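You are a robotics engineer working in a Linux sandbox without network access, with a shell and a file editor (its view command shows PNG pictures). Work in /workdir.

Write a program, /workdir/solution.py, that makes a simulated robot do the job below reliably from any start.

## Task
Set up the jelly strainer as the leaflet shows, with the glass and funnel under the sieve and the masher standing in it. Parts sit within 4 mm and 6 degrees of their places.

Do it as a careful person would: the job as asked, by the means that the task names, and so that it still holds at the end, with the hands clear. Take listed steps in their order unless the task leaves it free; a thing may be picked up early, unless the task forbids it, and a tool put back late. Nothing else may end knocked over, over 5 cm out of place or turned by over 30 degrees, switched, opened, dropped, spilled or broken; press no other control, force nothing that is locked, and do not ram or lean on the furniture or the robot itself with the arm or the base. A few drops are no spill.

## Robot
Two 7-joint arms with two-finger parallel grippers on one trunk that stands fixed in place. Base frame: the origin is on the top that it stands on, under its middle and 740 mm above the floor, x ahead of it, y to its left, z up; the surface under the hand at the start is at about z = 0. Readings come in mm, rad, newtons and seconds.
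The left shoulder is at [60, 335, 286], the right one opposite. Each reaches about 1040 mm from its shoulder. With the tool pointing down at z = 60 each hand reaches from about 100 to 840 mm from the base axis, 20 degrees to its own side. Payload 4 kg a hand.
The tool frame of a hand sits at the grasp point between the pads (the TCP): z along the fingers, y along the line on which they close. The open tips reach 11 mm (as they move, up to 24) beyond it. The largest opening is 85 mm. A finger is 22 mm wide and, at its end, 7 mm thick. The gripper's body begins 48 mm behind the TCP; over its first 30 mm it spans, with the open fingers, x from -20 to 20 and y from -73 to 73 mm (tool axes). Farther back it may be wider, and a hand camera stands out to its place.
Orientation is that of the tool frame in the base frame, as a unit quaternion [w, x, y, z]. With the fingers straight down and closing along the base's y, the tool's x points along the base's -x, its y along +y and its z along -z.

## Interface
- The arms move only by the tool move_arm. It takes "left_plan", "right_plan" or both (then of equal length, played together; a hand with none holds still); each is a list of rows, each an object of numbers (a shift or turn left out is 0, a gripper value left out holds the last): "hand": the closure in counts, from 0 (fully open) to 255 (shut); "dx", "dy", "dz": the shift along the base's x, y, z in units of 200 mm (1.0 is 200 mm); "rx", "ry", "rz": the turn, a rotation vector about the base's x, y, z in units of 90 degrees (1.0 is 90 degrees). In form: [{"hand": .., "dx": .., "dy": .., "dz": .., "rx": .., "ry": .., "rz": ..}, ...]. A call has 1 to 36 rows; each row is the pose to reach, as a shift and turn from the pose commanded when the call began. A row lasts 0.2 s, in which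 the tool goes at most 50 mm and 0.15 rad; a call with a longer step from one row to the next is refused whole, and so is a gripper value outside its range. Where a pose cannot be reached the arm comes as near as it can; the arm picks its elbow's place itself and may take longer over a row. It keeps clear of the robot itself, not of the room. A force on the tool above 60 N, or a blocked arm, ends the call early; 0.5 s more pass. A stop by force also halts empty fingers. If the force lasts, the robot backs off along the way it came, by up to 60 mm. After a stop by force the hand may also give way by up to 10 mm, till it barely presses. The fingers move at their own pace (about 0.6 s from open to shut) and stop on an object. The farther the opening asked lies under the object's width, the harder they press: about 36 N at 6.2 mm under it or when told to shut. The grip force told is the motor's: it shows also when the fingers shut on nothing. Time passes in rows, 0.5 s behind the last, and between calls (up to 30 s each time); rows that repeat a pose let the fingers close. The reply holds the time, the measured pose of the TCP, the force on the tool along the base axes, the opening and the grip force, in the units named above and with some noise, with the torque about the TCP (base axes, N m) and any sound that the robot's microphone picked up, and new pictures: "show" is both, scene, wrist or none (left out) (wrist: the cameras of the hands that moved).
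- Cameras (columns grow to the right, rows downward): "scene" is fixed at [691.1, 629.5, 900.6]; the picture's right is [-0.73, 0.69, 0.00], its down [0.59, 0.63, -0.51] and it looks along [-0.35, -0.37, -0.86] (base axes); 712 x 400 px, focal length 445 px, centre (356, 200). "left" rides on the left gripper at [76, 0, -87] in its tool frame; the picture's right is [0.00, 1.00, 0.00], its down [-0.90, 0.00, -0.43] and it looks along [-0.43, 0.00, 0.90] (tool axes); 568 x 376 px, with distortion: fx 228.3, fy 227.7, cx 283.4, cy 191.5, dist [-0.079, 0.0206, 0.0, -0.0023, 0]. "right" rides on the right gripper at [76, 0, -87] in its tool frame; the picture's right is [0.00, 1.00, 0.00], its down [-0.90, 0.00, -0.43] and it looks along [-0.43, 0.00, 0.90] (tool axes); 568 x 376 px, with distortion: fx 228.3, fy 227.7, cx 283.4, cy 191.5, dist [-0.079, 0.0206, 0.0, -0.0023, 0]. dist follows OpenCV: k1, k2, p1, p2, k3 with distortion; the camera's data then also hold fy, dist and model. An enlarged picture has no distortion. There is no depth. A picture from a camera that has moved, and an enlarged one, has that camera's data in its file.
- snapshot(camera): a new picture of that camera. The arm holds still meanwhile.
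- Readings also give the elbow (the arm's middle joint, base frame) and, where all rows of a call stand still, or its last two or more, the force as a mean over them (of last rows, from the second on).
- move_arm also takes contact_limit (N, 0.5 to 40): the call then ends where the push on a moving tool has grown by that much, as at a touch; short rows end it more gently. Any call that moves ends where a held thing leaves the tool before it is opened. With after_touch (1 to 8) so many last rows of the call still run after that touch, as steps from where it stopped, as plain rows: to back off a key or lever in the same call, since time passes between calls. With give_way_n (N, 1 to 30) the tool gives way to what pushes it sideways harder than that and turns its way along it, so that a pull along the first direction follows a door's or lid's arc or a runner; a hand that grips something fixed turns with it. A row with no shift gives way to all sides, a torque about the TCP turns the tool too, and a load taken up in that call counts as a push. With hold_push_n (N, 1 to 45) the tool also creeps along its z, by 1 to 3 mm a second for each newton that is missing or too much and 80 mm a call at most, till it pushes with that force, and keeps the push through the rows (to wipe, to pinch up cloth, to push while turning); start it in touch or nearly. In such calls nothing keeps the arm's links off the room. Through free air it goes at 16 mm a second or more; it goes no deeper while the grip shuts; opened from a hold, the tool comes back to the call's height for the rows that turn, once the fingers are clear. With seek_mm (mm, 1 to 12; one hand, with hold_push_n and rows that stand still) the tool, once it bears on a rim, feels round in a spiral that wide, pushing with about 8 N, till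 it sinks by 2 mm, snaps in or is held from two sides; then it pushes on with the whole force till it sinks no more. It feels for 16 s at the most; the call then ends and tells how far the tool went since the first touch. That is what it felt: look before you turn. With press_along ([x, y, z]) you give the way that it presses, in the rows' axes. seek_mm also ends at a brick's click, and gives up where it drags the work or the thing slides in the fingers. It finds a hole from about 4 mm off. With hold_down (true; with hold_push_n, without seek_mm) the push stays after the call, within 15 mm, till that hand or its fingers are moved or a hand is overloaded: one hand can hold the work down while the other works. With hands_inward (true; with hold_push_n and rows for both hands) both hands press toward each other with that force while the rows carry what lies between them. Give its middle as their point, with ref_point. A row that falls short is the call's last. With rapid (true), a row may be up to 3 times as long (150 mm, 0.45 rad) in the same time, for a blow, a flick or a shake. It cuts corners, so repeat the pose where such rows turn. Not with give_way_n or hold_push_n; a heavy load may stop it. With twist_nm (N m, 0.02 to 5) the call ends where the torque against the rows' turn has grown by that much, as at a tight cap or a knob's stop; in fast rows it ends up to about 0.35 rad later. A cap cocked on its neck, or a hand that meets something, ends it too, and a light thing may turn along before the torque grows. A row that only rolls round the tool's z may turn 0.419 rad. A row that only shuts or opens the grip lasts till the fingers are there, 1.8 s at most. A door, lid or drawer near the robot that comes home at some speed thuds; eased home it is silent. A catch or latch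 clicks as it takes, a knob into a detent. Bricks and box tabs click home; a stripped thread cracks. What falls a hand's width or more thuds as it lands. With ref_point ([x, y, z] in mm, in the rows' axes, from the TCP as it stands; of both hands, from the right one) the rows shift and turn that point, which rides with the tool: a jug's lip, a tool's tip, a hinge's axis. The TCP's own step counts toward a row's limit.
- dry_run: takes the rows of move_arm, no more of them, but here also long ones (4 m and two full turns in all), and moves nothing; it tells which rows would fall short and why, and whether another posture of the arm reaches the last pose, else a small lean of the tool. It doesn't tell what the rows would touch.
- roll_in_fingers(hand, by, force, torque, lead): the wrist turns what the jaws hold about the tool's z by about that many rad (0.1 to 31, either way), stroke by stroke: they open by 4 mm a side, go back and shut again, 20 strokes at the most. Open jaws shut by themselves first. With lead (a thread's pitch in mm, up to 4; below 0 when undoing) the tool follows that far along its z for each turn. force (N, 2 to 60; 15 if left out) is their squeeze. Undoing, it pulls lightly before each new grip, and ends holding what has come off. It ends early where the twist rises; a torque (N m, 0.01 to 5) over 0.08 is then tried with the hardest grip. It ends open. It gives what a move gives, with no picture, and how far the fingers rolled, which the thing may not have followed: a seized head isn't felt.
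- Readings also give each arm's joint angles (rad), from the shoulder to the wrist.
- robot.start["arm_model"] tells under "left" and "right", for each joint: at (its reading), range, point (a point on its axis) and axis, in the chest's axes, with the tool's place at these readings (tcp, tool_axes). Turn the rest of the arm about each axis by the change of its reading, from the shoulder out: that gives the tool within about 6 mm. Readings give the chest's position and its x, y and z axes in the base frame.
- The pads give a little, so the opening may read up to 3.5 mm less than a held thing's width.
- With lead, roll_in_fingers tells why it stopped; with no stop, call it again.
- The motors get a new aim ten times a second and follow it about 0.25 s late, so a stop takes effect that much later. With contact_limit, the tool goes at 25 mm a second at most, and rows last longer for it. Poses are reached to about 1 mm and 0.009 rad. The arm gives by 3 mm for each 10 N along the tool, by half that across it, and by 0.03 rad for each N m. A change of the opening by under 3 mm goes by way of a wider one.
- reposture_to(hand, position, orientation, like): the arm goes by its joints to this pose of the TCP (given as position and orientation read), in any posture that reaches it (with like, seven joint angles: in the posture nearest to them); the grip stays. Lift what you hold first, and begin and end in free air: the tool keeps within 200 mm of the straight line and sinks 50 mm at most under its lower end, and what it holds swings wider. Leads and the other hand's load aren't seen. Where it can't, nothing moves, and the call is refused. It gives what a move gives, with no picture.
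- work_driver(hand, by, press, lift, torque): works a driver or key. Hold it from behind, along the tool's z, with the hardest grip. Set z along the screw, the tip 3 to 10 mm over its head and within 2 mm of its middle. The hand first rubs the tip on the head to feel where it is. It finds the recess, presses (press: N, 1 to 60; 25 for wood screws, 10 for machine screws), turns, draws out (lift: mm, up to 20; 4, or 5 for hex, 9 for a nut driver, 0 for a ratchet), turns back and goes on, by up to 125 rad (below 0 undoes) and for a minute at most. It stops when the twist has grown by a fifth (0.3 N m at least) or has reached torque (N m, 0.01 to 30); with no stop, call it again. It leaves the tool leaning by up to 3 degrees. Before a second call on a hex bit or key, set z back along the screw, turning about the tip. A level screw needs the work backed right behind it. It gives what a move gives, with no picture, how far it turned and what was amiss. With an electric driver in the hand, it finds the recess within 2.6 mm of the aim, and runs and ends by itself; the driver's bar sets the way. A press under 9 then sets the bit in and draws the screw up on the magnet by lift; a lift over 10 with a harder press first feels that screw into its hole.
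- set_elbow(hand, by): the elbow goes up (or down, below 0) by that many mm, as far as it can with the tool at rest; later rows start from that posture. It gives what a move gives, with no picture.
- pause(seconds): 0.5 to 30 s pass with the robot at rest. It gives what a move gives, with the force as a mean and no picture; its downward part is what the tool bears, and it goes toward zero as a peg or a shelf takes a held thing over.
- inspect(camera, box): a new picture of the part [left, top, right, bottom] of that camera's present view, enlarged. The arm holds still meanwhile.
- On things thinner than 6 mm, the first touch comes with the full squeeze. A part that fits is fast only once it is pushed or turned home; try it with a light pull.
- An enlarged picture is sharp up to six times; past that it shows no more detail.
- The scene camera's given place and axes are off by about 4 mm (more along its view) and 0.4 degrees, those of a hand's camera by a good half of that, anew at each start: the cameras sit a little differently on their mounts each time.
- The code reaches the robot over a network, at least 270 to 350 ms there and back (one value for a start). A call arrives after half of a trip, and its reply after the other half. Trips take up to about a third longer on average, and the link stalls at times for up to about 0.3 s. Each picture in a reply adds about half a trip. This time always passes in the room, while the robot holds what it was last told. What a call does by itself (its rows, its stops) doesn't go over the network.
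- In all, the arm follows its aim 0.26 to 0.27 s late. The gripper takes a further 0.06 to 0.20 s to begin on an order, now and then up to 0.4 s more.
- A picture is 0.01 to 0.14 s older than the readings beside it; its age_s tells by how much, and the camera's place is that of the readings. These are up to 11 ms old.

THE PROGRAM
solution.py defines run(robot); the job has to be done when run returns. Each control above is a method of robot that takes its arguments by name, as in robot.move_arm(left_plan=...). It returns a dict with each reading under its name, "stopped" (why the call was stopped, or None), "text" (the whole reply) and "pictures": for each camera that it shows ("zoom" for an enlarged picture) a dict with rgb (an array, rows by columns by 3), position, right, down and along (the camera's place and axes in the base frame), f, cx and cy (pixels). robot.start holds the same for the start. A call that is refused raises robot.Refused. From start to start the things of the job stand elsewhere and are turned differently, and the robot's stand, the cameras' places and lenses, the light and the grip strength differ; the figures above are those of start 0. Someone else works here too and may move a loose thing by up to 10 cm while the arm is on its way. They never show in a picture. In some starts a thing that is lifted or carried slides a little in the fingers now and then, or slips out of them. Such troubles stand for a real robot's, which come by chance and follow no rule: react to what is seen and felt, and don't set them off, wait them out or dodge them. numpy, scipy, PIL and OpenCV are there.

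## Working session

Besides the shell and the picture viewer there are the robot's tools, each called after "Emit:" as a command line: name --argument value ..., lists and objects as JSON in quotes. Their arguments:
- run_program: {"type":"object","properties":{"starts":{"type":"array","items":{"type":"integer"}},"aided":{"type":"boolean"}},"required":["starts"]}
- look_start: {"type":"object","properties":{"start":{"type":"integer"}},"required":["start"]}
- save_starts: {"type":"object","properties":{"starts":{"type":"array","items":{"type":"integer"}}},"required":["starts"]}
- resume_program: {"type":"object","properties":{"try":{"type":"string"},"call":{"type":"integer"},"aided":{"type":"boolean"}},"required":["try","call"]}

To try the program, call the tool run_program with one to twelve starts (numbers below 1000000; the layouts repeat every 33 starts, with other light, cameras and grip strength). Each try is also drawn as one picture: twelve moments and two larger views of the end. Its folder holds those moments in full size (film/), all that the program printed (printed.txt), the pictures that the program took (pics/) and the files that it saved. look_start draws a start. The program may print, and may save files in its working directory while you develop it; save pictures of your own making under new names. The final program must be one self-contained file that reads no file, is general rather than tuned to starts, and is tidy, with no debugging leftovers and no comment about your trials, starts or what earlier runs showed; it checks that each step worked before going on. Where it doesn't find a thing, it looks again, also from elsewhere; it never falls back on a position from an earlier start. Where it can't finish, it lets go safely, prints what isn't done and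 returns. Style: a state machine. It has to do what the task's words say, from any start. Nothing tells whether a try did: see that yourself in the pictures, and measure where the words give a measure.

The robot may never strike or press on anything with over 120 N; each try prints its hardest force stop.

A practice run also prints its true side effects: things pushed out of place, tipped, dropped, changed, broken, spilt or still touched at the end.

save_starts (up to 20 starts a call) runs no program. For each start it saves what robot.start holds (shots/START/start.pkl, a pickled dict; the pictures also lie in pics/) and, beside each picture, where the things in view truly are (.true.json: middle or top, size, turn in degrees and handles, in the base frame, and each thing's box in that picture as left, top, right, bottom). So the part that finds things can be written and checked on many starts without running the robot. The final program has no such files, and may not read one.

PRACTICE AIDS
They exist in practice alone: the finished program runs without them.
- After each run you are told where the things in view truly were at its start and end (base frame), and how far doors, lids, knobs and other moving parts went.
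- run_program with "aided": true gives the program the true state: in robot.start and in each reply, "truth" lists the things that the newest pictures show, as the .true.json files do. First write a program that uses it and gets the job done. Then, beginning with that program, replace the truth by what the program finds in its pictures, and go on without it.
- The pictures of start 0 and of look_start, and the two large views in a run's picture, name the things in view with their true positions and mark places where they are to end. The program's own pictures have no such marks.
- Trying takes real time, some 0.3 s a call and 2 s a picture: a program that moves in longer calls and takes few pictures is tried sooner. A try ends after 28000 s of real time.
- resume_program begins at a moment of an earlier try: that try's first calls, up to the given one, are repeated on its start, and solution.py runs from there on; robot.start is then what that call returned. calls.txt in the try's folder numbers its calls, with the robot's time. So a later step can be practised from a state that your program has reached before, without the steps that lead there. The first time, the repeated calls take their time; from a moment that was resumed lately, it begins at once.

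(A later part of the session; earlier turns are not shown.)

```bash
cd /workdir; cat src/i_job.py; cat dev/z_debug.py dev/z_drop.py dev/z_some.py
```

```text
# ---------------------------------------------------------------- the job

class State(Enum):
    SURVEY = auto()
    CALIBRATE = auto()
    EXAMINE = auto()
    APPROACH = auto()
    GRASP = auto()
    CARRY = auto()
    INSERT = auto()
    RELEASE = auto()
    CHECK = auto()
    LAY_DOWN = auto()
    RECOVER = auto()
    PUT_BACK = auto()
    FINISH = auto()
    DONE = auto()


class Lost(Setback):
    """A thing is not where it was last seen."""


GOOD_MATCH = 0.38
PATIENCE = 8  # setbacks in one step


class Job:
    """The state machine. Each state is a method that returns the next state."""

    def __init__(self, robot):
        self.robot, self.bench = robot, Bench()
        self.team = Team(robot, self.bench)
        self.views = list(self.team.first_views)
        self.arm = self.team.arms[0]  # the one at work
        self.grip = GRIPS[GLASS][0]   # how it takes the part
        self.hold = None              # the frame that its tool is to have in the part's
        self.origin = None            # where the part was taken from
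        self.clearing = None          # where it is to be laid down, if it cannot go straight to its seat
        self.setbacks = []            # since the last step was done

    @property
    def step(self):
        return next((step for step in STEPS if step not in self.bench.built), None)

    def run(self):
        state = State.SURVEY
        while state is not State.DONE:
            try:
                state = getattr(self, state.name.lower())()
            except (Setback, self.robot.Refused) as setback:
                print(f"{state.name.lower()}: {setback}")
                self.setbacks.append(setback)
                state = {State.PUT_BACK: State.FINISH, State.FINISH: State.DONE}.get(
                    state, State.RECOVER if len(self.setbacks) < PATIENCE else State.PUT_BACK)

    def next_step(self):
        if not self.step:
            return State.FINISH
        return State.EXAMINE if self.step.kind in self.bench.upset else State.APPROACH

    # ------------------------------------------------------------ the states

    def survey(self):
        """Looks over the table from both sides and finds the things on it."""
        bench = self.bench
        for arm in sorted(self.team.free, key=lambda one: one.pose[1] * one.outward):
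            aside = 60 * (len(self.setbacks) % 3)
            for pose in ((450, arm.outward * (220 + aside), 400, np.pi, 25 * DEG, 0),
                         (230 + aside, arm.outward * 130, 380, np.pi, 0, 0), arm.rests[0]):
                with suppress(Setback):
                    self.team.travel(arm, [np.array(pose, float)], detour=False)
                    self.views.append(arm.look())
        survey, self.views = Survey(self.views or [arm.look() for arm in self.team.arms]), []
        missing = bench.take_stock(survey, [arm.chain.column()[0] for arm in self.team.arms], self.arm.load)
        pressing = [kind for kind in missing if kind is self.step.kind or kind not in bench.upset]
        for kind in pressing:
            bench.doubt(kind)
        if pressing:
            raise Lost("not found: " + ", ".join(kind.name for kind in pressing))
        return State.CARRY if self.arm.load else State.CALIBRATE

    def calibrate(self):
        """Finds out how each hand's camera sits on its mount, from three views of the bare foot."""
        poses = self.bench.poses
        for arm in self.team.free:
            if arm.calibrated or self.bench.built:
                continue
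            self.arm, views = arm, []
            self.team.park(self.team.other(arm), [poses[FOOT]])
            for before_camera in ((0, 0, 310), (60, -15, 205), (-60, -15, 205)):
                if self.team.face(arm, poses[FOOT][:3, 3] + 30 * UP, before_camera, views):
                    views.append(arm.look(place(poses[FOOT], FOOT.hull(10))))
                    foot = self.locate(FOOT, views[-1], (7, 7, 3, 0, 0, 0.03 if views[1:] else 0.6))
                    poses[FOOT] = upright(*foot[:2, 3], 0, yaw_of(foot))
            if len(views) > 1:
                mount, foot, miss = calibrate(views, arm.mount, poses[FOOT])
                if miss > 0.7:
                    raise Lost("the views of the foot do not agree")
                arm.mount, arm.calibrated, poses[FOOT] = mount, True, foot
        return self.next_step()

    def examine(self):
        """Looks from two sides at a part that may have fallen or may sit askew."""
        bench, team, kind = self.bench, self.team, self.step.kind
        guess, views = bench.next_part(kind), []
        middle = place(guess, kind.middle)
        surroundings = np.r_[place(guess, kind.hull(15)), middle + ring(max(kind.radius, kind.height / 2) + 20, 0)]
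        for self.arm in sorted(team.free, key=lambda arm: abs(gap(guess, frame(arm.chain.shoulder)) - 380)):
            team.park(team.other(self.arm), [guess])
            for before_camera in ((50, -30, 260), (-50, -30, 260))[len(views):]:
                with suppress(Setback):
                    if team.face(self.arm, middle, before_camera, views):
                        views.append(self.arm.look(surroundings))
            if len(views) == 2:
                break
        part = self.accept(kind, fit_fallen(views, kind, guess, bench.fixtures()))
        return self.next_step() if self.tick_off(part) else State.APPROACH

    def approach(self):
        """Chooses the arm and the grip for the next part, and measures the part from above it."""
        step, team = self.step, self.team
        part = self.bench.next_part(step.kind)
        plan = team.assign(step, part, self.arm)
        if not plan:
            self.bench.doubt(step.kind)
            raise Lost(f"the {step.kind.name} is out of reach")
        self.arm, tools, seat = plan
        self.grip, self.clearing = grip_for(step.kind, part), seat if isinstance(seat, Clearing) else None
        team.park(team.other(self.arm), [part, seat.pose])
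        goals = [self.over(part, tool, 30) for tool in tools]
        if toppled(part):
            self.arm.set_opening(self.grip.opening)
        chosen = team.travel(self.arm, goals, goals[0][2] - tools[0][2, 3])
        self.hold = np.linalg.inv(part) @ tools[chosen]
        self.arm.rest()
        self.sight_part(7)
        return State.GRASP

    def grasp(self):
        """Lowers the open fingers round the part, shuts them and lifts it free."""
        arm, step = self.arm, self.step
        part = self.bench.poses[step.kind]
        start, height = self.over(part, part @ self.hold, 6), (part @ self.hold)[2, 3]
        arm.glide([raised(start, 20), start], opening=self.grip.opening)
        arm.settle(start)
        arm.shift((0, 0, height - start[2]), pace=5, contact_limit=4)
        if arm.pose[2] > height + 4:
            raise Lost(f"the fingers touched something on their way round the {step.kind.name}")
        self.origin = self.sight_part(2)
        arm.settle(tool_pose(self.origin @ self.hold))
        arm.set_opening(0)
        self.expect_hold()
        arm.load, arm.held = step.kind, np.linalg.inv(arm.tool) @ self.bench.poses.pop(step.kind)
        arm.shift((0, 0, step.lift), pace=10)
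        self.expect_hold()
        return State.CARRY

    def carry(self):
        """Brings the part over its seat, or over the clearing."""
        self.bring(self.clearing or self.bench.seat(self.step))
        return State.LAY_DOWN if self.clearing else State.INSERT

    def insert(self):
        """Measures the part in the fingers and the stand under it, and lowers it until it bears."""
        arm, bench = self.arm, self.bench
        part, foot = self.sight_load(), bench.poses[FOOT]
        view = arm.look(place(foot, np.r_[FOOT.hull(5), ring(75, self.step.seat[2] + self.step.depth)]))
        if self.step.kind is LEG:
            self.locate(FOOT, view, (2, 2, 0, 0, 0, 0.02), [(LEG.pieces, part), (bench.built_pieces(), foot)])
        else:
            self.locate(FOOT, view, (2, 2, 0, 0, 0, 0.02), [(arm.load.pieces, part)], bench.built_pieces())
        self.lower(bench.seat(self.step), 2.5)
        return State.RELEASE

    def release(self):
        """Lets go and draws the hand up."""
        self.let_go(0)
        return State.CHECK

    def check(self):
        """Measures where the part has come to sit."""
        step, bench = self.step, self.bench
        seat = bench.seat(step).pose
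        view = self.arm.look(place(seat, step.kind.hull(10)))
        fit = fit_outline([view], step.kind.pieces, seat, (2, 2, 2, 0.02, 0.02, 0.02 * bool(step.kind.period)),
                          others=bench.fixtures())
        if fit.match > GOOD_MATCH and self.tick_off(fit.pose):
            return self.next_step()
        bench.upset[step.kind] = [seat]
        raise Setback(f"the {step.kind.name} does not seem to sit right")

    def lay_down(self):
        """Lays the part on its side in the clearing."""
        self.sight_load()
        self.lower(self.clearing, 8)
        self.let_go(45)
        raise Lost(f"the {self.step.kind.name} had to be laid down for a new grip")

    def recover(self):
        """Backs off after a setback and decides where to go on."""
        arm, step, lost = self.arm, self.step, isinstance(self.setbacks[-1], Lost)
        if arm.load and self.holds():
            arm.shift((0, 0, np.clip(420 - arm.pose[2], 0, 40)), pace=10)
            return State.SURVEY if lost else State.CARRY
        if arm.load:
            self.bench.upset[step.kind] = [self.bench.seat(step).pose, self.origin]
            arm.load, lost = None, True
        self.back_off()
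        return State.EXAMINE if step.kind in self.bench.upset and not lost else State.SURVEY

    def put_back(self):
        """Sets down a part that cannot be fitted, where it came from."""
        step, origin = self.step, self.origin
        if self.arm.load and self.holds():
            seat = (Clearing(step.kind, frame(place(origin, step.kind.middle) * (1, 1, 0)), 20) if toppled(origin)
                    else Seat(step.kind, origin, step.lift))
            self.bring(seat)
            with suppress(Setback):
                self.sight_load()
            self.lower(seat, 25)
            self.let_go(0)
        self.back_off()
        return State.FINISH

    def finish(self):
        """Draws the hands clear, and tells what is not done."""
        undone = [step.kind.name for step in STEPS if step not in self.bench.built]
        print("Not in place: " + ", ".join(undone) if undone else "The strainer is set up.")
        self.team.park(self.arm, [self.bench.poses.get(FOOT, frame())])
        return State.DONE

    # ------------------------------------------------------------ moves within the states

    def over(self, part, tool, clear):
        """The tool's pose, raised until the finger tips are clear of the part's top."""
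        top = place(part, self.step.kind.skin)[:, 2].max()
        return raised(tool_pose(tool), max(top + clear + tip_reach(self.grip.opening) - tool[2, 3], 0))

    def bring(self, seat):
        arm, team = self.arm, self.team
        team.park(team.other(arm), [arm.tool, seat.pose])
        hovers, costs = team.hovers(arm, arm.pose[None], seat, arm.held, hand_balls(self.grip.opening),
                                    team.obstacles(arm))
        team.travel(arm, cheapest(hovers, costs[0], 8), seat.depth + HOVER)
        arm.rest()

    def lower(self, seat, within):
        """Lowers the part until it bears, which has to be within so much of the seat."""
        arm = self.arm
        poses = seat.puttings(arm.tool, arm.held)
        if not len(poses):
            raise Setback(f"the {seat.kind.name} has turned too far in the fingers")
        seated = poses[abs(wrap(poses[:, 3:] - arm.pose[3:])).sum(1).argmin()]
        entry = raised(seated, seat.depth + 3)
        if not arm.glide([raised(entry, max(arm.pose[2] - entry[2] - 4, 3)), entry], pace=5, contact_limit=5):
            arm.settle(entry)
            arm.shift((0, 0, -seat.depth - 5), pace=4, contact_limit=10)
        self.expect_hold()
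        if arm.pose[2] > seated[2] + within:
            raise Setback(f"the {seat.kind.name} stopped {arm.pose[2] - seated[2]:.0f} mm short of its seat")

    def let_go(self, back):
        """Opens the fingers, and draws them back by so much along themselves and then up."""
        arm, step = self.arm, self.step
        part = self.bench.poses[step.kind] = arm.tool @ arm.held
        arm.set_opening(self.grip.opening)
        arm.load, drawn = None, arm.aim @ frame(-back * UP)
        arm.glide([tool_pose(drawn), self.over(part, drawn, 20)], pace=20)
        arm.set_opening(FULL_OPENING)

    def back_off(self):
        arm = self.arm
        arm.set_opening(max(arm.opening, self.grip.opening))
        arm.shift((0, 0, np.clip(280 - arm.pose[2], 0, 80)), pace=20)
        arm.set_opening(FULL_OPENING)

    # ------------------------------------------------------------ looking and feeling

    def holds(self):
        least, most = self.grip.widths
        return least < self.arm.opening < most

    def expect_hold(self):
        if not self.holds():
            raise Lost(f"the fingers, {self.arm.opening:.0f} mm apart, do not hold the {self.step.kind.name}")

    def accept(self, kind, fit):
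        if fit.match < GOOD_MATCH:
            self.bench.doubt(kind)
            raise Lost(f"the {kind.name} is not where it was")
        self.bench.poses[kind] = fit.pose
        return fit.pose

    def locate(self, kind, view, spread, others=(), extra=()):
        """Measures a thing, with any extra pieces on it, near where it was last seen."""
        guess = self.bench.poses[kind]
        pivot = frame(place(guess, kind.middle)) if toppled(guess) else guess
        return self.accept(kind, fit_outline([view], [*kind.pieces, *extra], guess, spread, pivot, others))

    def sight_part(self, spread):
        """Measures the part that is to be taken."""
        kind = self.step.kind
        guess = self.bench.poses[kind]
        view = self.arm.look(place(guess, kind.hull(2 * spread + 6)))
        lean = 0.01 * (kind is LEG and not toppled(guess))
        turn = spread / max(kind.height, kind.radius) if toppled(guess) else spread * kind.period / 24
        return self.locate(kind, view, (spread, spread, 0, lean, lean, turn), self.bench.fixtures())

    def sight_load(self):
        """Measures how the part sits in the fingers."""
        arm = self.arm
        self.expect_hold()
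        guess = arm.tool @ arm.held
        hull = place(guess, arm.load.hull(10))
        fit = fit_held(arm.look(np.r_[hull, hull - 20 * UP]), arm.load, guess)
        if fit.match < GOOD_MATCH:
            raise Setback(f"the {arm.load.name} cannot be made out in the fingers")
        arm.held = np.linalg.inv(arm.tool) @ fit.pose
        return fit.pose

    def tick_off(self, part):
        """Counts the step as done if its part, so placed, sits right. Tells whether it does."""
        step, bench = self.step, self.bench
        error = place(np.linalg.inv(bench.poses[FOOT]) @ part, step.kind.middle) - step.kind.middle - step.seat
        if np.linalg.norm(error) > 3.6 or lean_of(part) > 5 * DEG:
            return False
        bench.built[step] = step.seat + error * (1, 1, 0)
        for notes in (bench.poses, bench.upset, bench.doubted):
            notes.pop(step.kind, None)
        self.setbacks.clear()
        return True


def run(robot):
    Job(robot).run()


# ---- development logging
import pickle, time as _time, traceback
np.set_printoptions(precision=2, suppress=True, linewidth=200)
_LOG = open('log.txt', 'w'); _S = dict(t=0, n=0, truth=[], fits=[], job=None)
def log(*a): print(f"[{_S['n']} {_S['t']:.0f}]", *a, file=_LOG, flush=True)
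class Spy:
    def __init__(s, r): s._r = r; s.start = r.start; s.Refused = r.Refused
    def __getattr__(s, name):
        f = getattr(s._r, name)
        def g(**k):
            try: r = f(**k)
            except s.Refused as e:
                log('REFUSED', name, e); raise
            _S['n'] += 1; _S['t'] = r.get('time', _S['t'])
            if r.get('truth'): _S['truth'] = r['truth']
            if name in ('move_arm', 'reposture_to', 'set_elbow'):
                h = k.get('hand') or ('left' if 'left_plan' in k else 'right')
                extra = {a: b for a, b in r.items() if a not in s.start and a not in ('stopped', 'text', 'truth') and 'mean' not in a and 'allow' not in a and 'stopped' not in a}
                if name == 'move_arm':
                    row = k[h + '_plan'][-1]; aim = _S['job'].team.arms[h == 'right'].aim[:3, 3] + 200 * np.array([row['dx'], row['dy'], row['dz']])
                    _S.setdefault('moves', []).append((_S['n'], h, len(k[h + '_plan']), k.get('contact_limit'), r['stopped'], aim, r[h + '_position'], r['text']))
                log('   ', name[:4], h[0], len(k.get(h + '_plan', [])), {a: b for a, b in k.items() if a in ('contact_limit', 'seek_mm')} or '', r[h + '_position'], 'F', r[h + '_contact_force'], 'w', r[h + '_gripper_width'], r[h + '_grip_force'], 'q', np.array(r[h + '_joint angles']), r['stopped'] or '', extra or '')
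                head = r['text'].split('time:')[0].strip()
                if len(head) > 60 and 'as much as was asked' not in head: log('      TEXT', head[:400].replace('\n', ' '))
            return r
        return g
_fit = fit_outline
def fit_outline(views, pieces, guess, spread, pivot=None, others=()):
    return _note(_fit(views, pieces, guess, spread, pivot, others), views, pieces, guess, spread, pivot, others)
_held = fit_held
def fit_held(view, kind, guess):
    _S['quiet'] = 1; f = _held(view, kind, guess); _S['quiet'] = 0
    return _note(f, [view], kind.pieces, guess, (1, 0.7, 0.5, 0.005, 0.01, 0.01), view.tool, ())
_fallen = fit_fallen
def fit_fallen(views, kind, guess, others=()):
    _S['quiet'] = 1; f = _fallen(views, kind, guess, others); _S['quiet'] = 0
    if views and 'dist' in views[0].picture: _S.setdefault('wide', []).append(f"{kind.name[:3]}{place(f.pose, kind.middle).round().astype(int).tolist()}l{lean_of(f.pose) / DEG:.0f}:{f.match:.2f}".replace(' ', ''))
    return _note(f, views, kind.pieces, guess, (0,) * 6, None, others) if views else f
def _note(f, views, pieces, guess, spread, pivot, others):
    if 'dist' not in views[0].picture and not _S.get('quiet'):
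        name = next((k.name for k in (FOOT, HOOP, FUNNEL, GLASS, SIEVE, MASHER, LEG, BLOCK) if k.pieces[0] is pieces[0]), '?')
        d = f.pose @ np.linalg.inv(guess); mid = place(f.pose, next((k.middle for k in (FOOT, HOOP, FUNNEL, GLASS, SIEVE, MASHER, LEG, BLOCK) if k.name == name), UP))
        log('  fit', len(_S['fits']), name, f'm{f.match:.2f} n{f.points}', f.pose[:3, 3], 'd', f.pose[:3, 3] - guess[:3, 3], Rotation.from_matrix(d[:3, :3]).as_rotvec() / DEG, f'lean {lean_of(f.pose) / DEG:.1f}', *[f"E{(mid - t['centre']).round(1)} {t['tilt']:.0f}" for t in _S['truth'] if t['name'].endswith(name) and np.linalg.norm(t['centre'] - mid) < 40])
        v = views[0]; ser = lambda ps: [(type(p).__name__, p.__dict__) for p in ps]
        _S['fits'].append(dict(name=name, call=_S['n'], view=(v.picture, v.camera, v.tool, v.opening), views=[(v.picture, v.camera, v.tool, v.opening) for v in views], pieces=ser(pieces), guess=guess, spread=spread, pivot=pivot, others=[(ser(p), w) for p, w in others], pose=f.pose, match=f.match, truth=_S['truth']))
    return f
_cal = calibrate
def calibrate(views, mount, guess):
    r = _cal(views, mount, guess); D = np.linalg.inv(mount) @ r[0]
    log('  calib', D[:3, 3], Rotation.from_matrix(D[:3, :3]).as_rotvec() / DEG, r[1][:3, 3], 'miss', round(r[2], 2)); return r
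_stock = Bench.take_stock
def _ts(self, survey, *a):
    _S.setdefault('surveys', []).append([(v.picture, v.camera, v.tool, v.opening) for v in survey.views])
    r = _stock(self, survey, *a)
    log('  stock', {k.name: (*p[:2, 3].round().astype(int).tolist(), round(yaw_of(p) / DEG)) for k, p in self.poses.items()}, len(self.quinces), survey.wall(1), survey.wall(-1))
    if _S.get('wide'): log('  wide', *_S.pop('wide'))
    return r
Bench.take_stock = _ts
def _wrap(name):
    f = getattr(Job, name)
    def g(self):
        log(name.upper(), self.step.kind.name if self.step else '', f'cpu {_time.process_time():.0f}')
        try: return f(self)
        except Setback as e:
            log('SETBACK', e); raise
    setattr(Job, name, g)
for _s in State:
    if _s is not State.DONE: _wrap(_s.name.lower())
def run(robot):
    try:
        _S['job'] = Job(Spy(robot)); _S['job'].run()
    except Exception:
        log(traceback.format_exc()); print(traceback.format_exc()[-600:])
    pickle.dump(dict(fits=_S['fits'], surveys=_S.get('surveys'), moves=_S.get('moves')), open('fits.pkl', 'wb'))

# ---- development: let parts go in mid-carry to practise the recovery
import os
_dice = np.random.default_rng()
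def _let_go(self):
    arm = self.arm; play = arm.play
    def short(tools, opening=None, **o):
        del arm.play
        k = int(_dice.integers(1, min(len(tools), 30)))
        rows = []
        for tool in tools[:k + 3]:
            rows.append(dict(zip(("dx", "dy", "dz", "rx", "ry", "rz"), np.r_[(tool[:3, 3] - arm.aim[:3, 3]) / 200, Rotation.from_matrix(tool[:3, :3] @ arm.aim[:3, :3].T).as_rotvec() / (np.pi / 2)].tolist())))
        rows[k]['hand'] = max(0, int(255 * (1 - (arm.opening + 5) / 85)))
        log('DROP', self.step.kind.name, k, len(tools), tools[k][:3, 3])
        arm.read(arm.robot.move_arm(**{arm.side + '_plan': rows})); arm.aim = tool
        arm.set_opening(0)
        return 'the held thing left the tool'
    arm.play = short
_carry0 = Job.carry
def _carry(self):
    i = STEPS.index(self.step)
    if i not in _S.setdefault('tried', set()):
        _S['tried'].add(i)
        if _dice.uniform() < _ODDS[i]: _let_go(self)
    return _carry0(self)
Job.carry = _carry
```

```bash
cd /workdir; ls runs | tail -5; ls runs/* | tail -8; cat dev/around.sh; cat dev/story.py; cd dev; OMP_NUM_THREADS=1 python story.py 018 2>&1 | cut -c1-200 | head -120
```

```text
017_start16
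018_start17
018_start18
018_start21
018_start6
calls.txt
film
film.png
fits.pkl
log.txt
pics
printed.txt
solution.py
# usage: around.sh run start pattern before after [width]
grep -B$4 -A$5 -m${7:-1} -E "$3" /workdir/runs/$(printf %03d $1)_start$2/log.txt | sed -E "${Q:-s/ q \[[^]]*\]//}; s/ +/ /g; s/stopped in row ([0-9]+) \((left|right) hand\): /r\1 /; s/; the commanded pose is now the measured one//; s/the force on the tool changed by as much as was asked/TOUCH/; s/cpu [0-9]+//; s/\{.contact_limit.: ([0-9]+)\}/cl\1/; s/,//g" | cut -c1-${6:-150}
import re,sys,glob,numpy as np
def num(s): return ','.join(f'{float(x):.0f}' for x in s.split())
for d in sorted(glob.glob(f'/workdir/runs/{int(sys.argv[1]):03d}_start{sys.argv[2] if sys.argv[2:] else "*"}')):
    print('==',d.split('/')[-1],end='');on=False;st=''
    for l in open(d+'/log.txt'):
        m=re.match(r'\[(\d+) \d+\] ([A-Z_]+) (.*)',l)
        if m and m[2]=='DROP': print('\n'+m[1],'DROP',m[3].split('[')[0],num(m[3].split('[')[1][:-1]),end=' | ');on=True
        elif m and m[2] in('SETBACK','REFUSED'):
            if m[3]!='the held thing left the tool': print(('' if on else '\n')+f'<{m[1]} {st[:3]}: '+re.sub(r'the |; the comm.*|stopped in ','',m[3])[:70]+'>',end=' ')
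            on=True
        elif m:
            if m[2]=='APPROACH' and st=='CHECK': on=False
            st=m[2]
        if 'Error' in l: print(l.strip())
        m=re.search(r'fit (\d+) (\S+) .*?m([\d.]+) n(\d+) \[(.*?)\] d \[(.*?)\] \[(.*?)\] lean (\S+) ?(E\[(.*?)\] (\d+))?',l)
        if m and on and (m[2]!='foot' or float(m[3])<.6):
            print(f"{st[:3]}{m[1]}{'f'*(m[2]=='foot')} m{m[3][1:]} l{float(m[8]):.0f}"+(f"/{m[11]} e{np.linalg.norm(np.array(m[10].split(),float)):.0f}" if m[9] else ' e?')+(f" @{num(m[5])}" if st=='EXAMINE' else f" d{np.linalg.norm(np.array(m[6].split(),float)):.0f}"),end='; ')
    print()
== 018_start17
42 DROP glass 5 9  433,250,180 | EXA14 m.71 l92/92 e1 @535,303,28; APP15 m.76 l92/92 e1 d1; GRA16 m.80 l92/92 e0 d0; INS17 m.66 l0/0 e1 d1; CHE19 m.54 l1/0 e1 d1; 
101 DROP funnel 7 9  396,280,162 | EXA22 m.78 l0/0 e1 @395,271,76; APP23 m.84 l0/0 e1 d2; GRA24 m.92 l0/0 e1 d0; 
138 DROP leg 8 9  444,222,235 | INS25 m.72 l4/2 e5 d25; <149 INS: leg stopped 38 mm short of its seat> INS27 m.85 l2/2 e1 d7; CHE29 m.89 l0/0 e1 d1; 
<210 APP: hoop is not where it was> EXA41 m.80 l0/0 e13 @188,158,1; APP42 m.80 l0/0 e13 d0; GRA43 m.78 l0/0 e13 d0; 
245 DROP hoop 9 11  368,214,280 | EXA44 m.82 l8/8 e13 @309,251,11; <272 APP: left arm has no clear way> EXA45 m.81 l8/8 e13 @309,252,11; <285 APP: left arm has no clear way> EXA46 m.82 l8/8 e13 @309,2
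== 018_start18
49 DROP glass 3 13  538,562,181 | EXA14 m.66 l92/92 e1 @576,585,28; APP15 m.57 l92/92 e1 d0; GRA16 m.60 l92/92 e1 d1; LAY17 m.54 l90/90 e1 d1; <92 LAY: glass had to be laid down for a new grip> EXA18 
152 DROP funnel 5 8  399,239,161 | EXA26 m.48 l175/180 e2 @347,164,46; <176 APP: funnel is out of reach> EXA27 m.49 l175/180 e2 @347,164,46; <199 APP: funnel is out of reach> EXA28 m.29 l176 e? @378,2
== 018_start21
73 DROP funnel 7 12  201,29,253 | EXA19 m.69 l62/62 e1 @194,12,17; APP20 m.67 l62/62 e1 d0; GRA21 m.48 l62/62 e1 d1; INS22 m.70 l0/1 e1 d1; CHE24 m.69 l0/0 e1 d1; 
147 DROP leg 9 10  196,-62,234 | EXA32 m.86 l97/96 e2 @235,-32,27; APP33 m.81 l97/96 e2 d2; GRA34 m.60 l97/96 e3 d1; INS35 m.80 l1/1 e1 d4; CHE37 m.87 l0/0 e2 d1; 
226 DROP hoop 9 12  208,-34,301 | EXA45 m.34 l176 e? @253,-98,15; <250 EXA: hoop is not where it was> EXA46 m.31 l172 e? @229,-71,12; <273 EXA: hoop is not where it was> EXA47 m.27 l15 e? @279,-60,9; 
== 018_start6
149 DROP hoop 1 12  93,121,113 | EXA39 m.83 l0/0 e13 @99,172,0; APP40 m.85 l0/0 e13 d0; GRA41 m.82 l0/0 e13 d0; INS42 m.79 l0/0 e14 d1; CHE44 m.72 l0/0 e13 d0; 
211 DROP sieve 10 13  250,277,381 | EXA47 m.61 l66/66 e1 @291,-23,23; <239 APP: out of reach> <242 EXA: left arm has no clear way> <245 EXA: left arm has no clear way> <248 EXA: left arm has no clear 
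```

```bash
cd /workdir/dev; cat mock.py mockfall.py mk4.py
```

```text
from tools import *
import sol,sys,io,contextlib
class Refused(Exception):pass
class Fake:
    Refused=Refused
    def __init__(s,n):
        s.start=d=start(n);ch=frame(d["chest position"], np.array(d["chest axes"]).T)
        s.c={h:Chain(d['arm_model'][h],ch) for h in('left','right')};s.q={h:np.array(d[h+'_joint angles']) for h in s.c};s.T={h:toolof(d,h) for h in s.c};s.w={h:85. for h in s.c};s.t=0;s.elb=0
        s.M={h:np.linalg.inv(s.T[h])@camera_frame(d['pictures'][h]) for h in s.c};s.minslack=9;s.minroom=99
    def rep(s,text=''):
        r=dict(stopped=None,text=text)
        for h in s.c:
            x,y,z,w=Rotation.from_matrix(s.T[h][:3,:3]).as_quat()
            r.update({h+'_position':s.T[h][:3,3].copy(),h+'_orientation':[w,x,y,z],h+'_joint angles':s.q[h],h+'_gripper_width':s.w[h],h+'_contact_force':[0,0,0]})
        return r
    def move_arm(s,**k):
        h='left' if 'left_plan' in k else 'right';T0=s.T[h];text='';s.t+=.9
        for r in k[h+'_plan']:
            T=frame(T0[:3,3]+200*np.array([r['dx'],r['dy'],r['dz']]),Rotation.from_rotvec(np.pi/2*np.array([r['rx'],r['ry'],r['rz']])).as_matrix()@T0[:3,:3])
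            assert np.linalg.norm(T[:3,3]-s.T[h][:3,3])<=50 and Rotation.from_matrix(T[:3,:3]@s.T[h][:3,:3].T).magnitude()<=.15
            q,sl=s.c[h].converge(s.q[h][None],tool_pose(T)[None],3);s.q[h]=q[0];s.T[h]=T;s.t+=.2
            s.minslack=min(s.minslack,sl[0])
            if sl[0]<0:text='out of reach';print('OOR',q[0],tool_pose(T))
            if 'hand' in r: s.w[h]=85*(1-r['hand']/255) if r['hand']<255 else np.mean(s.job.grip.widths)
        return s.rep(text)
    def pause(s,**k): s.t+=.9;return s.rep()
    def set_elbow(s,hand,by):
        q=s.c[hand].posture(tool_pose(s.T[hand])[None])[0][0];s.q[hand]=s.q[hand]+wrap(q-s.q[hand]);s.t+=3;s.elb+=1;return s.rep()
    def reposture_to(s,hand,position,orientation,like):
        s.q[hand]=np.array(like);s.t+=8;s.elb+=1;return s.rep()
    def snapshot(s,camera,box=None):
        C=s.T[camera]@s.M[camera];p=dict(s.start['pictures'][camera],position=C[:3,3],right=C[:3,0],down=C[:3,1],along=C[:3,2]);s.t+=.5
        return dict(pictures={camera:p,'zoom':p})
    inspect=snapshot
WALL={1:790,2:790,3:400,4:590,7:750,10:890,11:840,12:790,13:590,15:790,16:790,19:690,20:990,21:640,24:690,26:690,32:690,8:690,23:590,27:690,29:690,30:640}
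def trial(n,seed=0):
    T=layout(n);rng=np.random.default_rng(abs(seed)*100+n)
    if seed>0:
        for k in(GLASS,FUNNEL,HOOP,SIEVE,MASHER,FOOT):
            for _ in range(30):
                p=frame(heading(rng.uniform(0,7))*rng.uniform(30,100))@T[k][0];B=Bench();B.poses={a:b[0] for a,b in T.items() if a not in(k,LEG)}
                if clearance(B.obstacles()+[Rod((60,y,0),(60,y,99),50) for y in(330,-330)],(p[:3,3]+5*UP)[None],0)>k.radius+15 and p[0,3]>-40:T[k]=[p];break
    sol.fit_outline=lambda v,p,g,*a,**k:Fit(g,.9,100)
    sol.calibrate=lambda v,m,g:(m,g,0)
    Survey.find=lambda self,kind,*a:T[kind][0]
    Survey.candidates=lambda self,kind,*a:[(p,1) for p in T.get(QUINCE,[])]
    Survey.wall=lambda self,o:WALL.get(n%33,np.inf) if o>0 else np.inf
    Survey.bare=np.clip(np.minimum(TABLE[...,0]+60,650-abs(TABLE[...,1])),0,999)
    if seed==-1:return T
    R=Fake(n);J=R.job=Job(R);used=[];g=J.grasp
    def grasp(): used.append(J.arm.side[0]+(f'{J.arm.pose[4]/DEG:.0f}' if abs(J.arm.pose[4])>.05 else ''));return g()
    J.grasp=grasp;o=io.StringIO();t=time.time()
    with contextlib.redirect_stdout(o):J.run()
    return f"{n}/{seed} {' '.join(used)} t{R.t:.0f} e{R.elb} cpu{time.time()-t:.0f} sl{R.minslack:.2f} "+o.getvalue().replace('The strainer is set up.\n','').replace('\n','; ')[:230]
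def f(a):return trial(*a)
if __name__=='__main__':
    from multiprocessing import Pool
    seed=int(sys.argv[1]);ns=[int(a) for a in sys.argv[2:]] or list(range(33))+[36,69,135]
    with Pool(2) as P:
        for r in P.imap(f,[(n,seed) for n in ns]):print(r,flush=True)
from mock import *
def fall(a):
    n,i,lean=a;T=trial(n,-1);rng=np.random.default_rng(n*10+i);step=STEPS[i];k=step.kind
    R=Fake(n);J=R.job=Job(R);B=J.bench
    B.built={s:s.seat for s in STEPS[:i]};B.stocked=B.stocked[:max(0,min(3,4-i))];B.poses={a:b[0] for a,b in T.items() if a in B.wanted()+[BLOCK,LEAFLET] and a is not k}
    src=T[BLOCK if k is LEG else k][0][:3,3]
    for _ in range(999):
        c=src+rng.uniform(0,1)*(T[FOOT][0][:3,3]-src)+rng.normal(0,70,3);p=upright(c[0],c[1],0,rng.uniform(0,7))@k.resting(lean*DEG if lean else k.lying)
        if clearance(B.obstacles()+[Rod((60,y,0),(60,y,99),50) for y in(330,-330)],place(p,k.skin),0)>.5 and c[0]>0:break
    T[k]=[p];B.upset[k]=[]
    sol.fit_fallen=lambda v,k,g,o:Fit(g,.9*bool(v),99)
    used=[];g=J.grasp;lg=J.let_go;to=J.tick_off
    def grasp(): used.append(J.arm.side[0]+f'{J.arm.pose[4]/DEG:.0f}');return g()
    def let_go(b): used.append(f'>{J.arm.pose[4]/DEG:.0f}');lg(b);T[k]=[frame(2*UP)@B.poses[k]]
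    J.grasp=grasp;J.let_go=let_go;ns=J.next_step;J.next_step=lambda:State.DONE if step in B.built else ns()
    for arm in J.team.free:arm.calibrated=True
    o=io.StringIO();t=time.time()
    with contextlib.redirect_stdout(o):J.run()
    return f"{n} {k.name}{i} {'OK' if step in B.built else 'FAIL'} {c[:2].round()} {yaw_of(p)/DEG:.0f} {' '.join(used)} cpu{time.time()-t:.0f} "+o.getvalue().replace(f'lay_down: the {k.name} had to be laid down for a new grip\n','').replace('\n','; ')[:90]
if __name__=='__main__':
    from multiprocessing import Pool
    with Pool(2) as P:
        for r in P.imap(fall,eval(sys.argv[1])):print(r,flush=True)
from mockfall import *
sol.PATIENCE=1
op=Team.picks
def picks(self,arm,step,part,seat):
    r=op(self,arm,step,part,seat)
    if isinstance(seat,Clearing):
        ob=self.bench.obstacles(but=step.kind);balls=hand_balls(grip_for(step.kind,part).opening);rows=[]
        for g in grip_for(step.kind,part).frames(part):
            P=grip_for(step.kind,part).takes(step.kind,part,g)
            if not len(P):continue
            q,sl=arm.chain.posture(P);room=arm.chain.room(q,balls,ob);hv=self.hovers(arm,P,seat,np.linalg.inv(g),balls,ob);put=hv[1].min(1,initial=np.inf);tk=arm.chain.strain(P,[0,70,130],balls,ob)
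            j=np.argmax(np.minimum(sl*100,room));pp=seat.puttings(tool_frame(P[0]),np.linalg.inv(g))
            rows.append((min(sl[j]*100,room[j]),f"p{P[j,4]/DEG:.0f} z{P[j,2]:.0f} s{sl[j]:.2f} r{room[j]:.0f} tk{tk.min():.0f} put{put[j]:.0f}"+(f"/{pp[0,4]/DEG:.0f}z{pp[0,2]:.0f}" if len(pp) else '')))
        print(' ',arm.side[0],seat.pose[:2,3],'; '.join(b for a,b in sorted(rows)[::-1][:5]),file=sys.stderr)
    return r
Team.picks=picks
for a in eval(sys.argv[1]):print(fall(a)[:50],file=sys.stderr)
```

```bash
cd /workdir/dev; Q='s/zzz//' sh around.sh 18 6 "SETBACK out of reach" 8 14 260; echo; Q='s/zzz//' sh around.sh 18 17 "SETBACK the left arm has no clear" 10 3 200
```

```text
[230 570] move r 25 [264.4 -88.9 200.7] F [0.3 -0.4 -0.6] w 85.4 0.1 q [ 0.78 0.2 -0.03 2.02 -0.07 0.99 2.37] 
[233 578] move r 24 [248.4 -89.9 201.3] F [0.3 0.6 -0.1] w 85.4 0.1 q [ 1.16 0.09 0.21 2.15 0.07 0.85 -1. ] 
[235 579] fit 47 sieve m0.61 n680 [290.74 -23.3 22.99] d [-0.37 0.47 -0.35] [-2.82 -1.64 1.93] lean 66.4 E[-0.6 0.4 -0.2] 66
[235 579] APPROACH sieve 
[236 592] move r 11 [247.3 -462.4 397.9] F [0.3 0.4 0.5] w 85.4 0.1 q [ 0.9 -0.52 0.83 1.76 0.37 1.74 -0.69] 
[237 594] set_ r 0 [247.9 -462.2 398.7] F [0.0 -0.4 0.2] w 85.4 0.1 q [ 0.26 -0.29 0.61 1.76 0.16 1.62 -0.27] 
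[238 596] move l 2 [304.9 148.9 401.1] F [-0.1 0.6 1.0] w 22.5 0.0 q [ 0.76 -0.03 0.11 1.59 0.01 1.58 -0.64] 
[239 603] move l 29 [251.4 -257.8 181.8] F [1.0 0.0 0.5] w 22.5 0.1 q [ 1.4 1.09 -0.23 0.58 0.61 1.77 0.96] {'left hand out of reach approached as far as the arm can': 'row 27 (row 27: the arm would meet the other arm; short by 12.0 mm and 0.087 rad)'}
[239 603] SETBACK out of reach
[239 603] RECOVER sieve 
[240 604] move l 2 [251.1 -257.8 181.2] F [0.2 -0.8 0.3] w 22.5 0.0 q [ 1.4 1.09 -0.23 0.58 0.61 1.77 0.96] 
[241 606] move l 6 [251.1 -258.0 261.2] F [-0.3 -0.3 -0.5] w 22.5 0.1 q [ 1.44 1.1 -0.2 0.29 0.63 2. 1.12] 
[242 608] move l 2 [251.3 -257.9 261.3] F [0.6 -0.3 0.2] w 85.1 0.1 q [ 1.44 1.1 -0.2 0.29 0.63 2. 1.11] 
[242 608] EXAMINE sieve 
[242 608] SETBACK the left arm has no clear way
[242 608] RECOVER sieve 
[243 611] move r 2 [247.7 -462.3 398.7] F [0.1 -0.3 0.7] w 85.4 0.0 q [ 0.26 -0.29 0.61 1.76 0.16 1.62 -0.27] 
[244 612] move r 2 [247.7 -462.3 398.7] F [0.2 0.6 -0.5] w 85.4 0.0 q [ 0.26 -0.29 0.61 1.76 0.16 1.62 -0.27] 
[245 614] move r 2 [247.7 -462.3 398.7] F [-0.2 -0.3 0.1] w 85.4 0.1 q [ 0.26 -0.29 0.61 1.76 0.16 1.62 -0.27] 
[245 614] EXAMINE sieve 
[245 614] SETBACK the left arm has no clear way
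[245 614] RECOVER sieve 
[246 616] move r 2 [247.7 -462.3 398.7] F [-0.4 -0.5 0.1] w 85.4 0.1 q [ 0.26 -0.29 0.61 1.76 0.16 1.62 -0.27] 

[263 607] wide hoo[30925217]l7:0.73 hoo[36416311]l2:0.18 hoo[38428311]l2:0.32 hoo[18916414]l5:0.08
[263 607] CALIBRATE hoop 
[263 607] EXAMINE hoop 
[264 630] move l 14 [252.1 215.6 175.1] F [-0.8 0.2 -0.7] w 85.4 0.0 q [ 0.4 0.22 -0.58 2.23 0.42 1.03 -2.66] 
[267 638] move l 24 [267.1 308.3 173.6] F [-0.2 0.2 0.4] w 85.4 0.1 q [ 1.71 -0.99 1.23 2.38 0.66 1.12 0.84] 
[268 643] set_ l 0 [266.9 308.4 174.7] F [0.0 0.4 0.1] w 85.4 0.1 q [ 2.08 -0.09 2.48 2.37 -0.3 0.92 2.35] 
[270 644] fit 44 hoop m0.82 n667 [309.22 251.47 11.02] d [-0.77 -0.66 1.53] [ 0.39 -1.2 0.05] lean 7.9 E[-5.9 11.2 -0.1] 8
[270 644] APPROACH hoop 
[271 664] move l 25 [139.0 547.0 399.5] F [0.1 0.4 0.1] w 85.4 0.0 q [ 0.99 0.3 2.59 1.75 -0.15 1.64 0.38] 
[272 674] repo l 0 [139.0 546.9 399.6] F [0.9 0.0 0.0] w 85.4 0.0 q [-1.17 -0.2 0.04 1.73 0.01 1.61 -0.01] 
[272 674] SETBACK the left arm has no clear way
[272 674] RECOVER hoop 
[273 676] move l 2 [139.1 546.8 399.6] F [0.3 0.9 -0.5] w 85.4 0.0 q [-1.17 -0.2 0.04 1.73 0.01 1.61 -0.01] 
[274 677] move l 2 [139.1 546.8 399.6] F [-0.6 0.4 -0.4] w 85.4 0.1 q [-1.17 -0.2 0.04 1.73 0.01 1.61 -0.01] 
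```

```bash
cd /workdir/dev; sh around.sh 18 17 "DROP funnel" 1 75 130 | grep -v "move . [0-9]* \[" | head -60
```

```text
[101 262] CARRY funnel 
[101 262] DROP funnel 7 9 [396.3 279.93 162.04]
[103 268] SETBACK the held thing left the tool
[103 268] RECOVER funnel 
[106 273] SURVEY funnel 
[113 285] set_ r 0 [290.9 -330.7 400.3] F [0.1 0.5 0.6] w 85.2 0.1 
[119 292] stock {'foot': (396 272 -46) 'hoop': (127 136 -20) 'leg block': (609 385 54) 'sieve': (253 -20 0) 'masher': (402 30 0) '
[119 292] wide fun[535-29530]l62:0.31 fun[395271102]l1:0.69 fun[40449337]l58:0.15 fun[37231236]l62:0.44 fun[536-34037]l60:0.29 fun
[119 292] CALIBRATE funnel 
[119 292] EXAMINE funnel 
[125 329] fit 22 funnel m0.78 n484 [394.79 271.23 76.33] d [-0.58 0.08 -2.37] [ 0.72 0.3 -0. ] lean 0.2 E[-0.1 0.2 -0.7] 0
[125 329] APPROACH leg 
[127 341] set_ l 0 [580.9 344.7 259.4] F [-0.2 -0.1 -0.3] w 84.6 0.1 
[129 342] fit 23 leg m0.84 n88 [581.04 346.37 8. ] d [0.69 1.68 0. ] [0. 0.06 0. ] lean 0.1 E[ 0.1 0.4 -0.5] 0
[129 342] GRASP leg 
[131 346] move l 2 cl6 [581.5 346.6 233.9] F [0.2 -0.1 0.7] w 36.2 0.0 
[132 350] move l 15 cl4 [580.6 347.2 166.6] F [-0.7 -0.4 -0.6] w 36.2 0.1 
[133 350] fit 24 leg m0.92 n59 [580.98 346.4 8. ] d [-0.05 0.03 0. ] [-0. 0.03 0. ] lean 0.1 E[ 0.1 0.4 -0.5] 0
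[134 352] move l 2 cl6 [580.5 345.9 168.0] F [0.2 -0.5 -0.5] w 36.2 0.2 
[135 354] move l 2 cl6 [582.1 346.6 168.0] F [0.1 -0.5 0.0] w 36.2 0.1 
[136 355] move l 2 cl6 [580.9 346.9 168.2] F [1.1 0.4 -0.4] w 36.2 0.0 
[138 359] CARRY leg 
[138 359] DROP leg 8 9 [444.35 222.15 235.2 ]
[140 364] SETBACK the held thing left the tool
[140 364] RECOVER leg 
[141 366] CARRY leg 
[143 370] INSERT leg 
[144 370] fit 25 leg m0.72 n59 [440.59 213.65 51.63] d [ -3.87 -8.25 -23.68] [-3.78 1.95 0.1 ] lean 4.1 E[-0.3 -0. 4.9] 2
[145 370] fit 26 foot m0.85 n152 [395.43 271.57 0. ] d [-0.32 -0.14 0. ] [ 0. 0. -0.06] lean 0.0 E[ 0.4 -0.4 -0.5] 0
[146 373] move l 3 cl5 [441.3 217.9 235.4] F [0.3 0.0 3.2] w 11.8 45.0 
[147 374] move l 2 cl6 [442.9 218.1 235.4] F [-1.0 -0.7 5.5] w 11.8 44.7 
[148 375] move l 2 cl6 [441.5 218.2 235.3] F [-1.2 0.5 7.9] w 11.8 45.3 
[149 377] move l 11 cl10 [441.3 217.8 235.2] F [-0.2 0.5 0.0] w 11.8 45.1 r4 TOUCH; the commanded pose now lies on the row's line 
[149 377] SETBACK the leg stopped 38 mm short of its seat
[149 377] RECOVER leg 
[150 379] CARRY leg 
[152 383] INSERT leg 
[153 383] fit 27 leg m0.85 n93 [442.87 226.08 68.72] d [-0.27 4.45 -4.92] [ 2.32 -0.6 -0.1 ] lean 2.2 E[-0.1 -0.6 -0.9] 2
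[154 383] fit 28 foot m0.85 n139 [395.59 271.41 0. ] d [ 0.16 -0.16 0. ] [0. 0. 0.03] lean 0.0 E[ 0.6 -0.6 -0.5] 0
[155 387] move l 6 cl5 [443.7 221.8 238.1] F [-0.4 0.4 -0.8] w 11.8 44.5 
[156 388] move l 2 cl6 [444.3 221.0 239.6] F [-1.0 -0.3 -0.6] w 11.8 44.4 
[157 391] move l 11 cl10 [444.5 221.6 201.4] F [-0.8 0.3 2.7] w 11.8 44.8 
[157 391] RELEASE leg 
[160 396] CHECK leg 
[161 396] fit 29 leg m0.89 n101 [444.25 221.61 12.58] d [-0.24 0.28 -0.42] [0.01 0.02 0. ] lean 0.0 E[ 0.3 -0.4 -0.9] 0
[161 396] APPROACH leg 
[164 402] fit 30 leg m0.78 n88 [609.83 387.15 8. ] d [0.43 1.76 0. ] [-0.07 0.05 -0. ] lean 0.1 E[-0.1 0.3 -0.5] 0
[164 402] GRASP leg 
[166 406] move l 2 cl6 [610.1 385.8 234.0] F [0.2 0.4 -0.4] w 36.5 0.0 
```

```bash
cd /workdir/runs/018_start6; grep -n -B22 "SETBACK out of reach" log.txt | cut -c1-330 | head -40; sed -n 228,242p calls.txt | cut -c1-300
```

```text
244-[215 504]     move l 2  [276.1, 141.7, 339.5] F [0.4, 0.8, 0.0] w 22.1 0.1 q [ 0.73 -0.06  0.02  1.81 -0.    1.38  0.86]  
245-[216 506]     move l 2  [276.0, 141.7, 339.5] F [-0.2, -0.1, 0.4] w 85.2 0.2 q [ 0.73 -0.06  0.02  1.81 -0.    1.38  0.86]  
246-[216 506] SURVEY sieve cpu 89
247-[217 511]     move l 20  [464.9, 99.1, 401.4] F [0.0, -0.4, -0.3] w 85.2 0.1 q [ 0.8   0.1   0.12  1.54  0.29  1.16 -0.76]  
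248-[219 514]     move l 10  [304.8, -51.3, 382.3] F [0.1, 0.3, 1.2] w 85.2 0.1 q [ 1.01  0.33  0.01  1.22  0.01  1.59 -1.  ]  
249-[221 519]     move l 14  [304.7, 148.8, 401.9] F [0.0, -0.4, 0.1] w 85.2 0.1 q [ 0.74 -0.03  0.1   1.58  0.01  1.58 -0.65]  
250-[223 524]     move r 9  [449.5, -280.4, 397.6] F [0.5, 0.3, -0.5] w 85.4 0.0 q [ 0.29 -0.12  0.1   1.77  0.11  1.06 -0.23]  
251-[225 527]     move r 6  [290.4, -130.7, 379.0] F [0.2, 0.2, 0.0] w 85.4 0.0 q [ 0.49 -0.02 -0.21  1.64 -0.    1.51 -0.7 ]  
252-[227 530]     move r 6  [290.3, -331.8, 398.6] F [-0.5, -0.3, -0.1] w 85.4 0.0 q [ 0.29 -0.21  0.23  1.75  0.04  1.6  -0.07]  
253-[228 530]   stock {'foot': (309, 323, -39), 'leg block': (595, 358, -160), 'masher': (429, 96, 0), 'leaflet': (702, -6, -130), 'sieve': (291, -24, -163)} 3 inf inf
254-[228 530]   wide sie[256,-39,40]l66:0.58 sie[93,272,47]l7:0.25 sie[326,324,46]l91:0.55 sie[331,-11,44]l83:0.18 sie[256,-39,40]l66:0.58 sie[62,-38,46]l67:0.28 sie[895,720,44]l67:0.00
255-[228 530] CALIBRATE sieve cpu 122
256-[228 530] EXAMINE sieve cpu 122
257-[229 564]     move l 10  [304.9, 149.6, 401.2] F [-0.4, -0.8, -0.3] w 85.2 0.0 q [ 0.76 -0.03  0.12  1.59  0.01  1.58 -0.64]  
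258-[230 570]     move r 25  [264.4, -88.9, 200.7] F [0.3, -0.4, -0.6] w 85.4 0.1 q [ 0.78  0.2  -0.03  2.02 -0.07  0.99  2.37]  
259-[233 578]     move r 24  [248.4, -89.9, 201.3] F [0.3, 0.6, -0.1] w 85.4 0.1 q [ 1.16  0.09  0.21  2.15  0.07  0.85 -1.  ]  
260-[235 579]   fit 47 sieve m0.61 n680 [290.74 -23.3   22.99] d [-0.37  0.47 -0.35] [-2.82 -1.64  1.93] lean 66.4 E[-0.6  0.4 -0.2] 66
261-[235 579] APPROACH sieve cpu 128
262-[236 592]     move r 11  [247.3, -462.4, 397.9] F [0.3, 0.4, 0.5] w 85.4 0.1 q [ 0.9  -0.52  0.83  1.76  0.37  1.74 -0.69]  
263-[237 594]     set_ r 0  [247.9, -462.2, 398.7] F [0.0, -0.4, 0.2] w 85.4 0.1 q [ 0.26 -0.29  0.61  1.76  0.16  1.62 -0.27]  
264-[238 596]     move l 2  [304.9, 148.9, 401.1] F [-0.1, 0.6, 1.0] w 22.5 0.0 q [ 0.76 -0.03  0.11  1.59  0.01  1.58 -0.64]  
265-[239 603]     move l 29  [251.4, -257.8, 181.8] F [1.0, 0.0, 0.5] w 22.5 0.1 q [ 1.4   1.09 -0.23  0.58  0.61  1.77  0.96]  {'left hand out of reach, approached as far as the arm can': 'row 27 (row 27: the arm would meet the other arm; short by 12.0 mm and 0.087 rad)'}
266:[239 603] SETBACK out of reach
228 530.5 s snapshot
229 563.8 s move_arm
230 569.8 s move_arm
231 571.2 s pause
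232 571.6 s inspect
233 577.6 s move_arm
234 579.0 s pause
235 579.4 s inspect
236 591.9 s move_arm
237 594.3 s set_elbow
238 596.2 s move_arm
239 602.6 s move_arm
240 604.0 s move_arm
241 606.1 s move_arm
242 608.2 s move_arm
```

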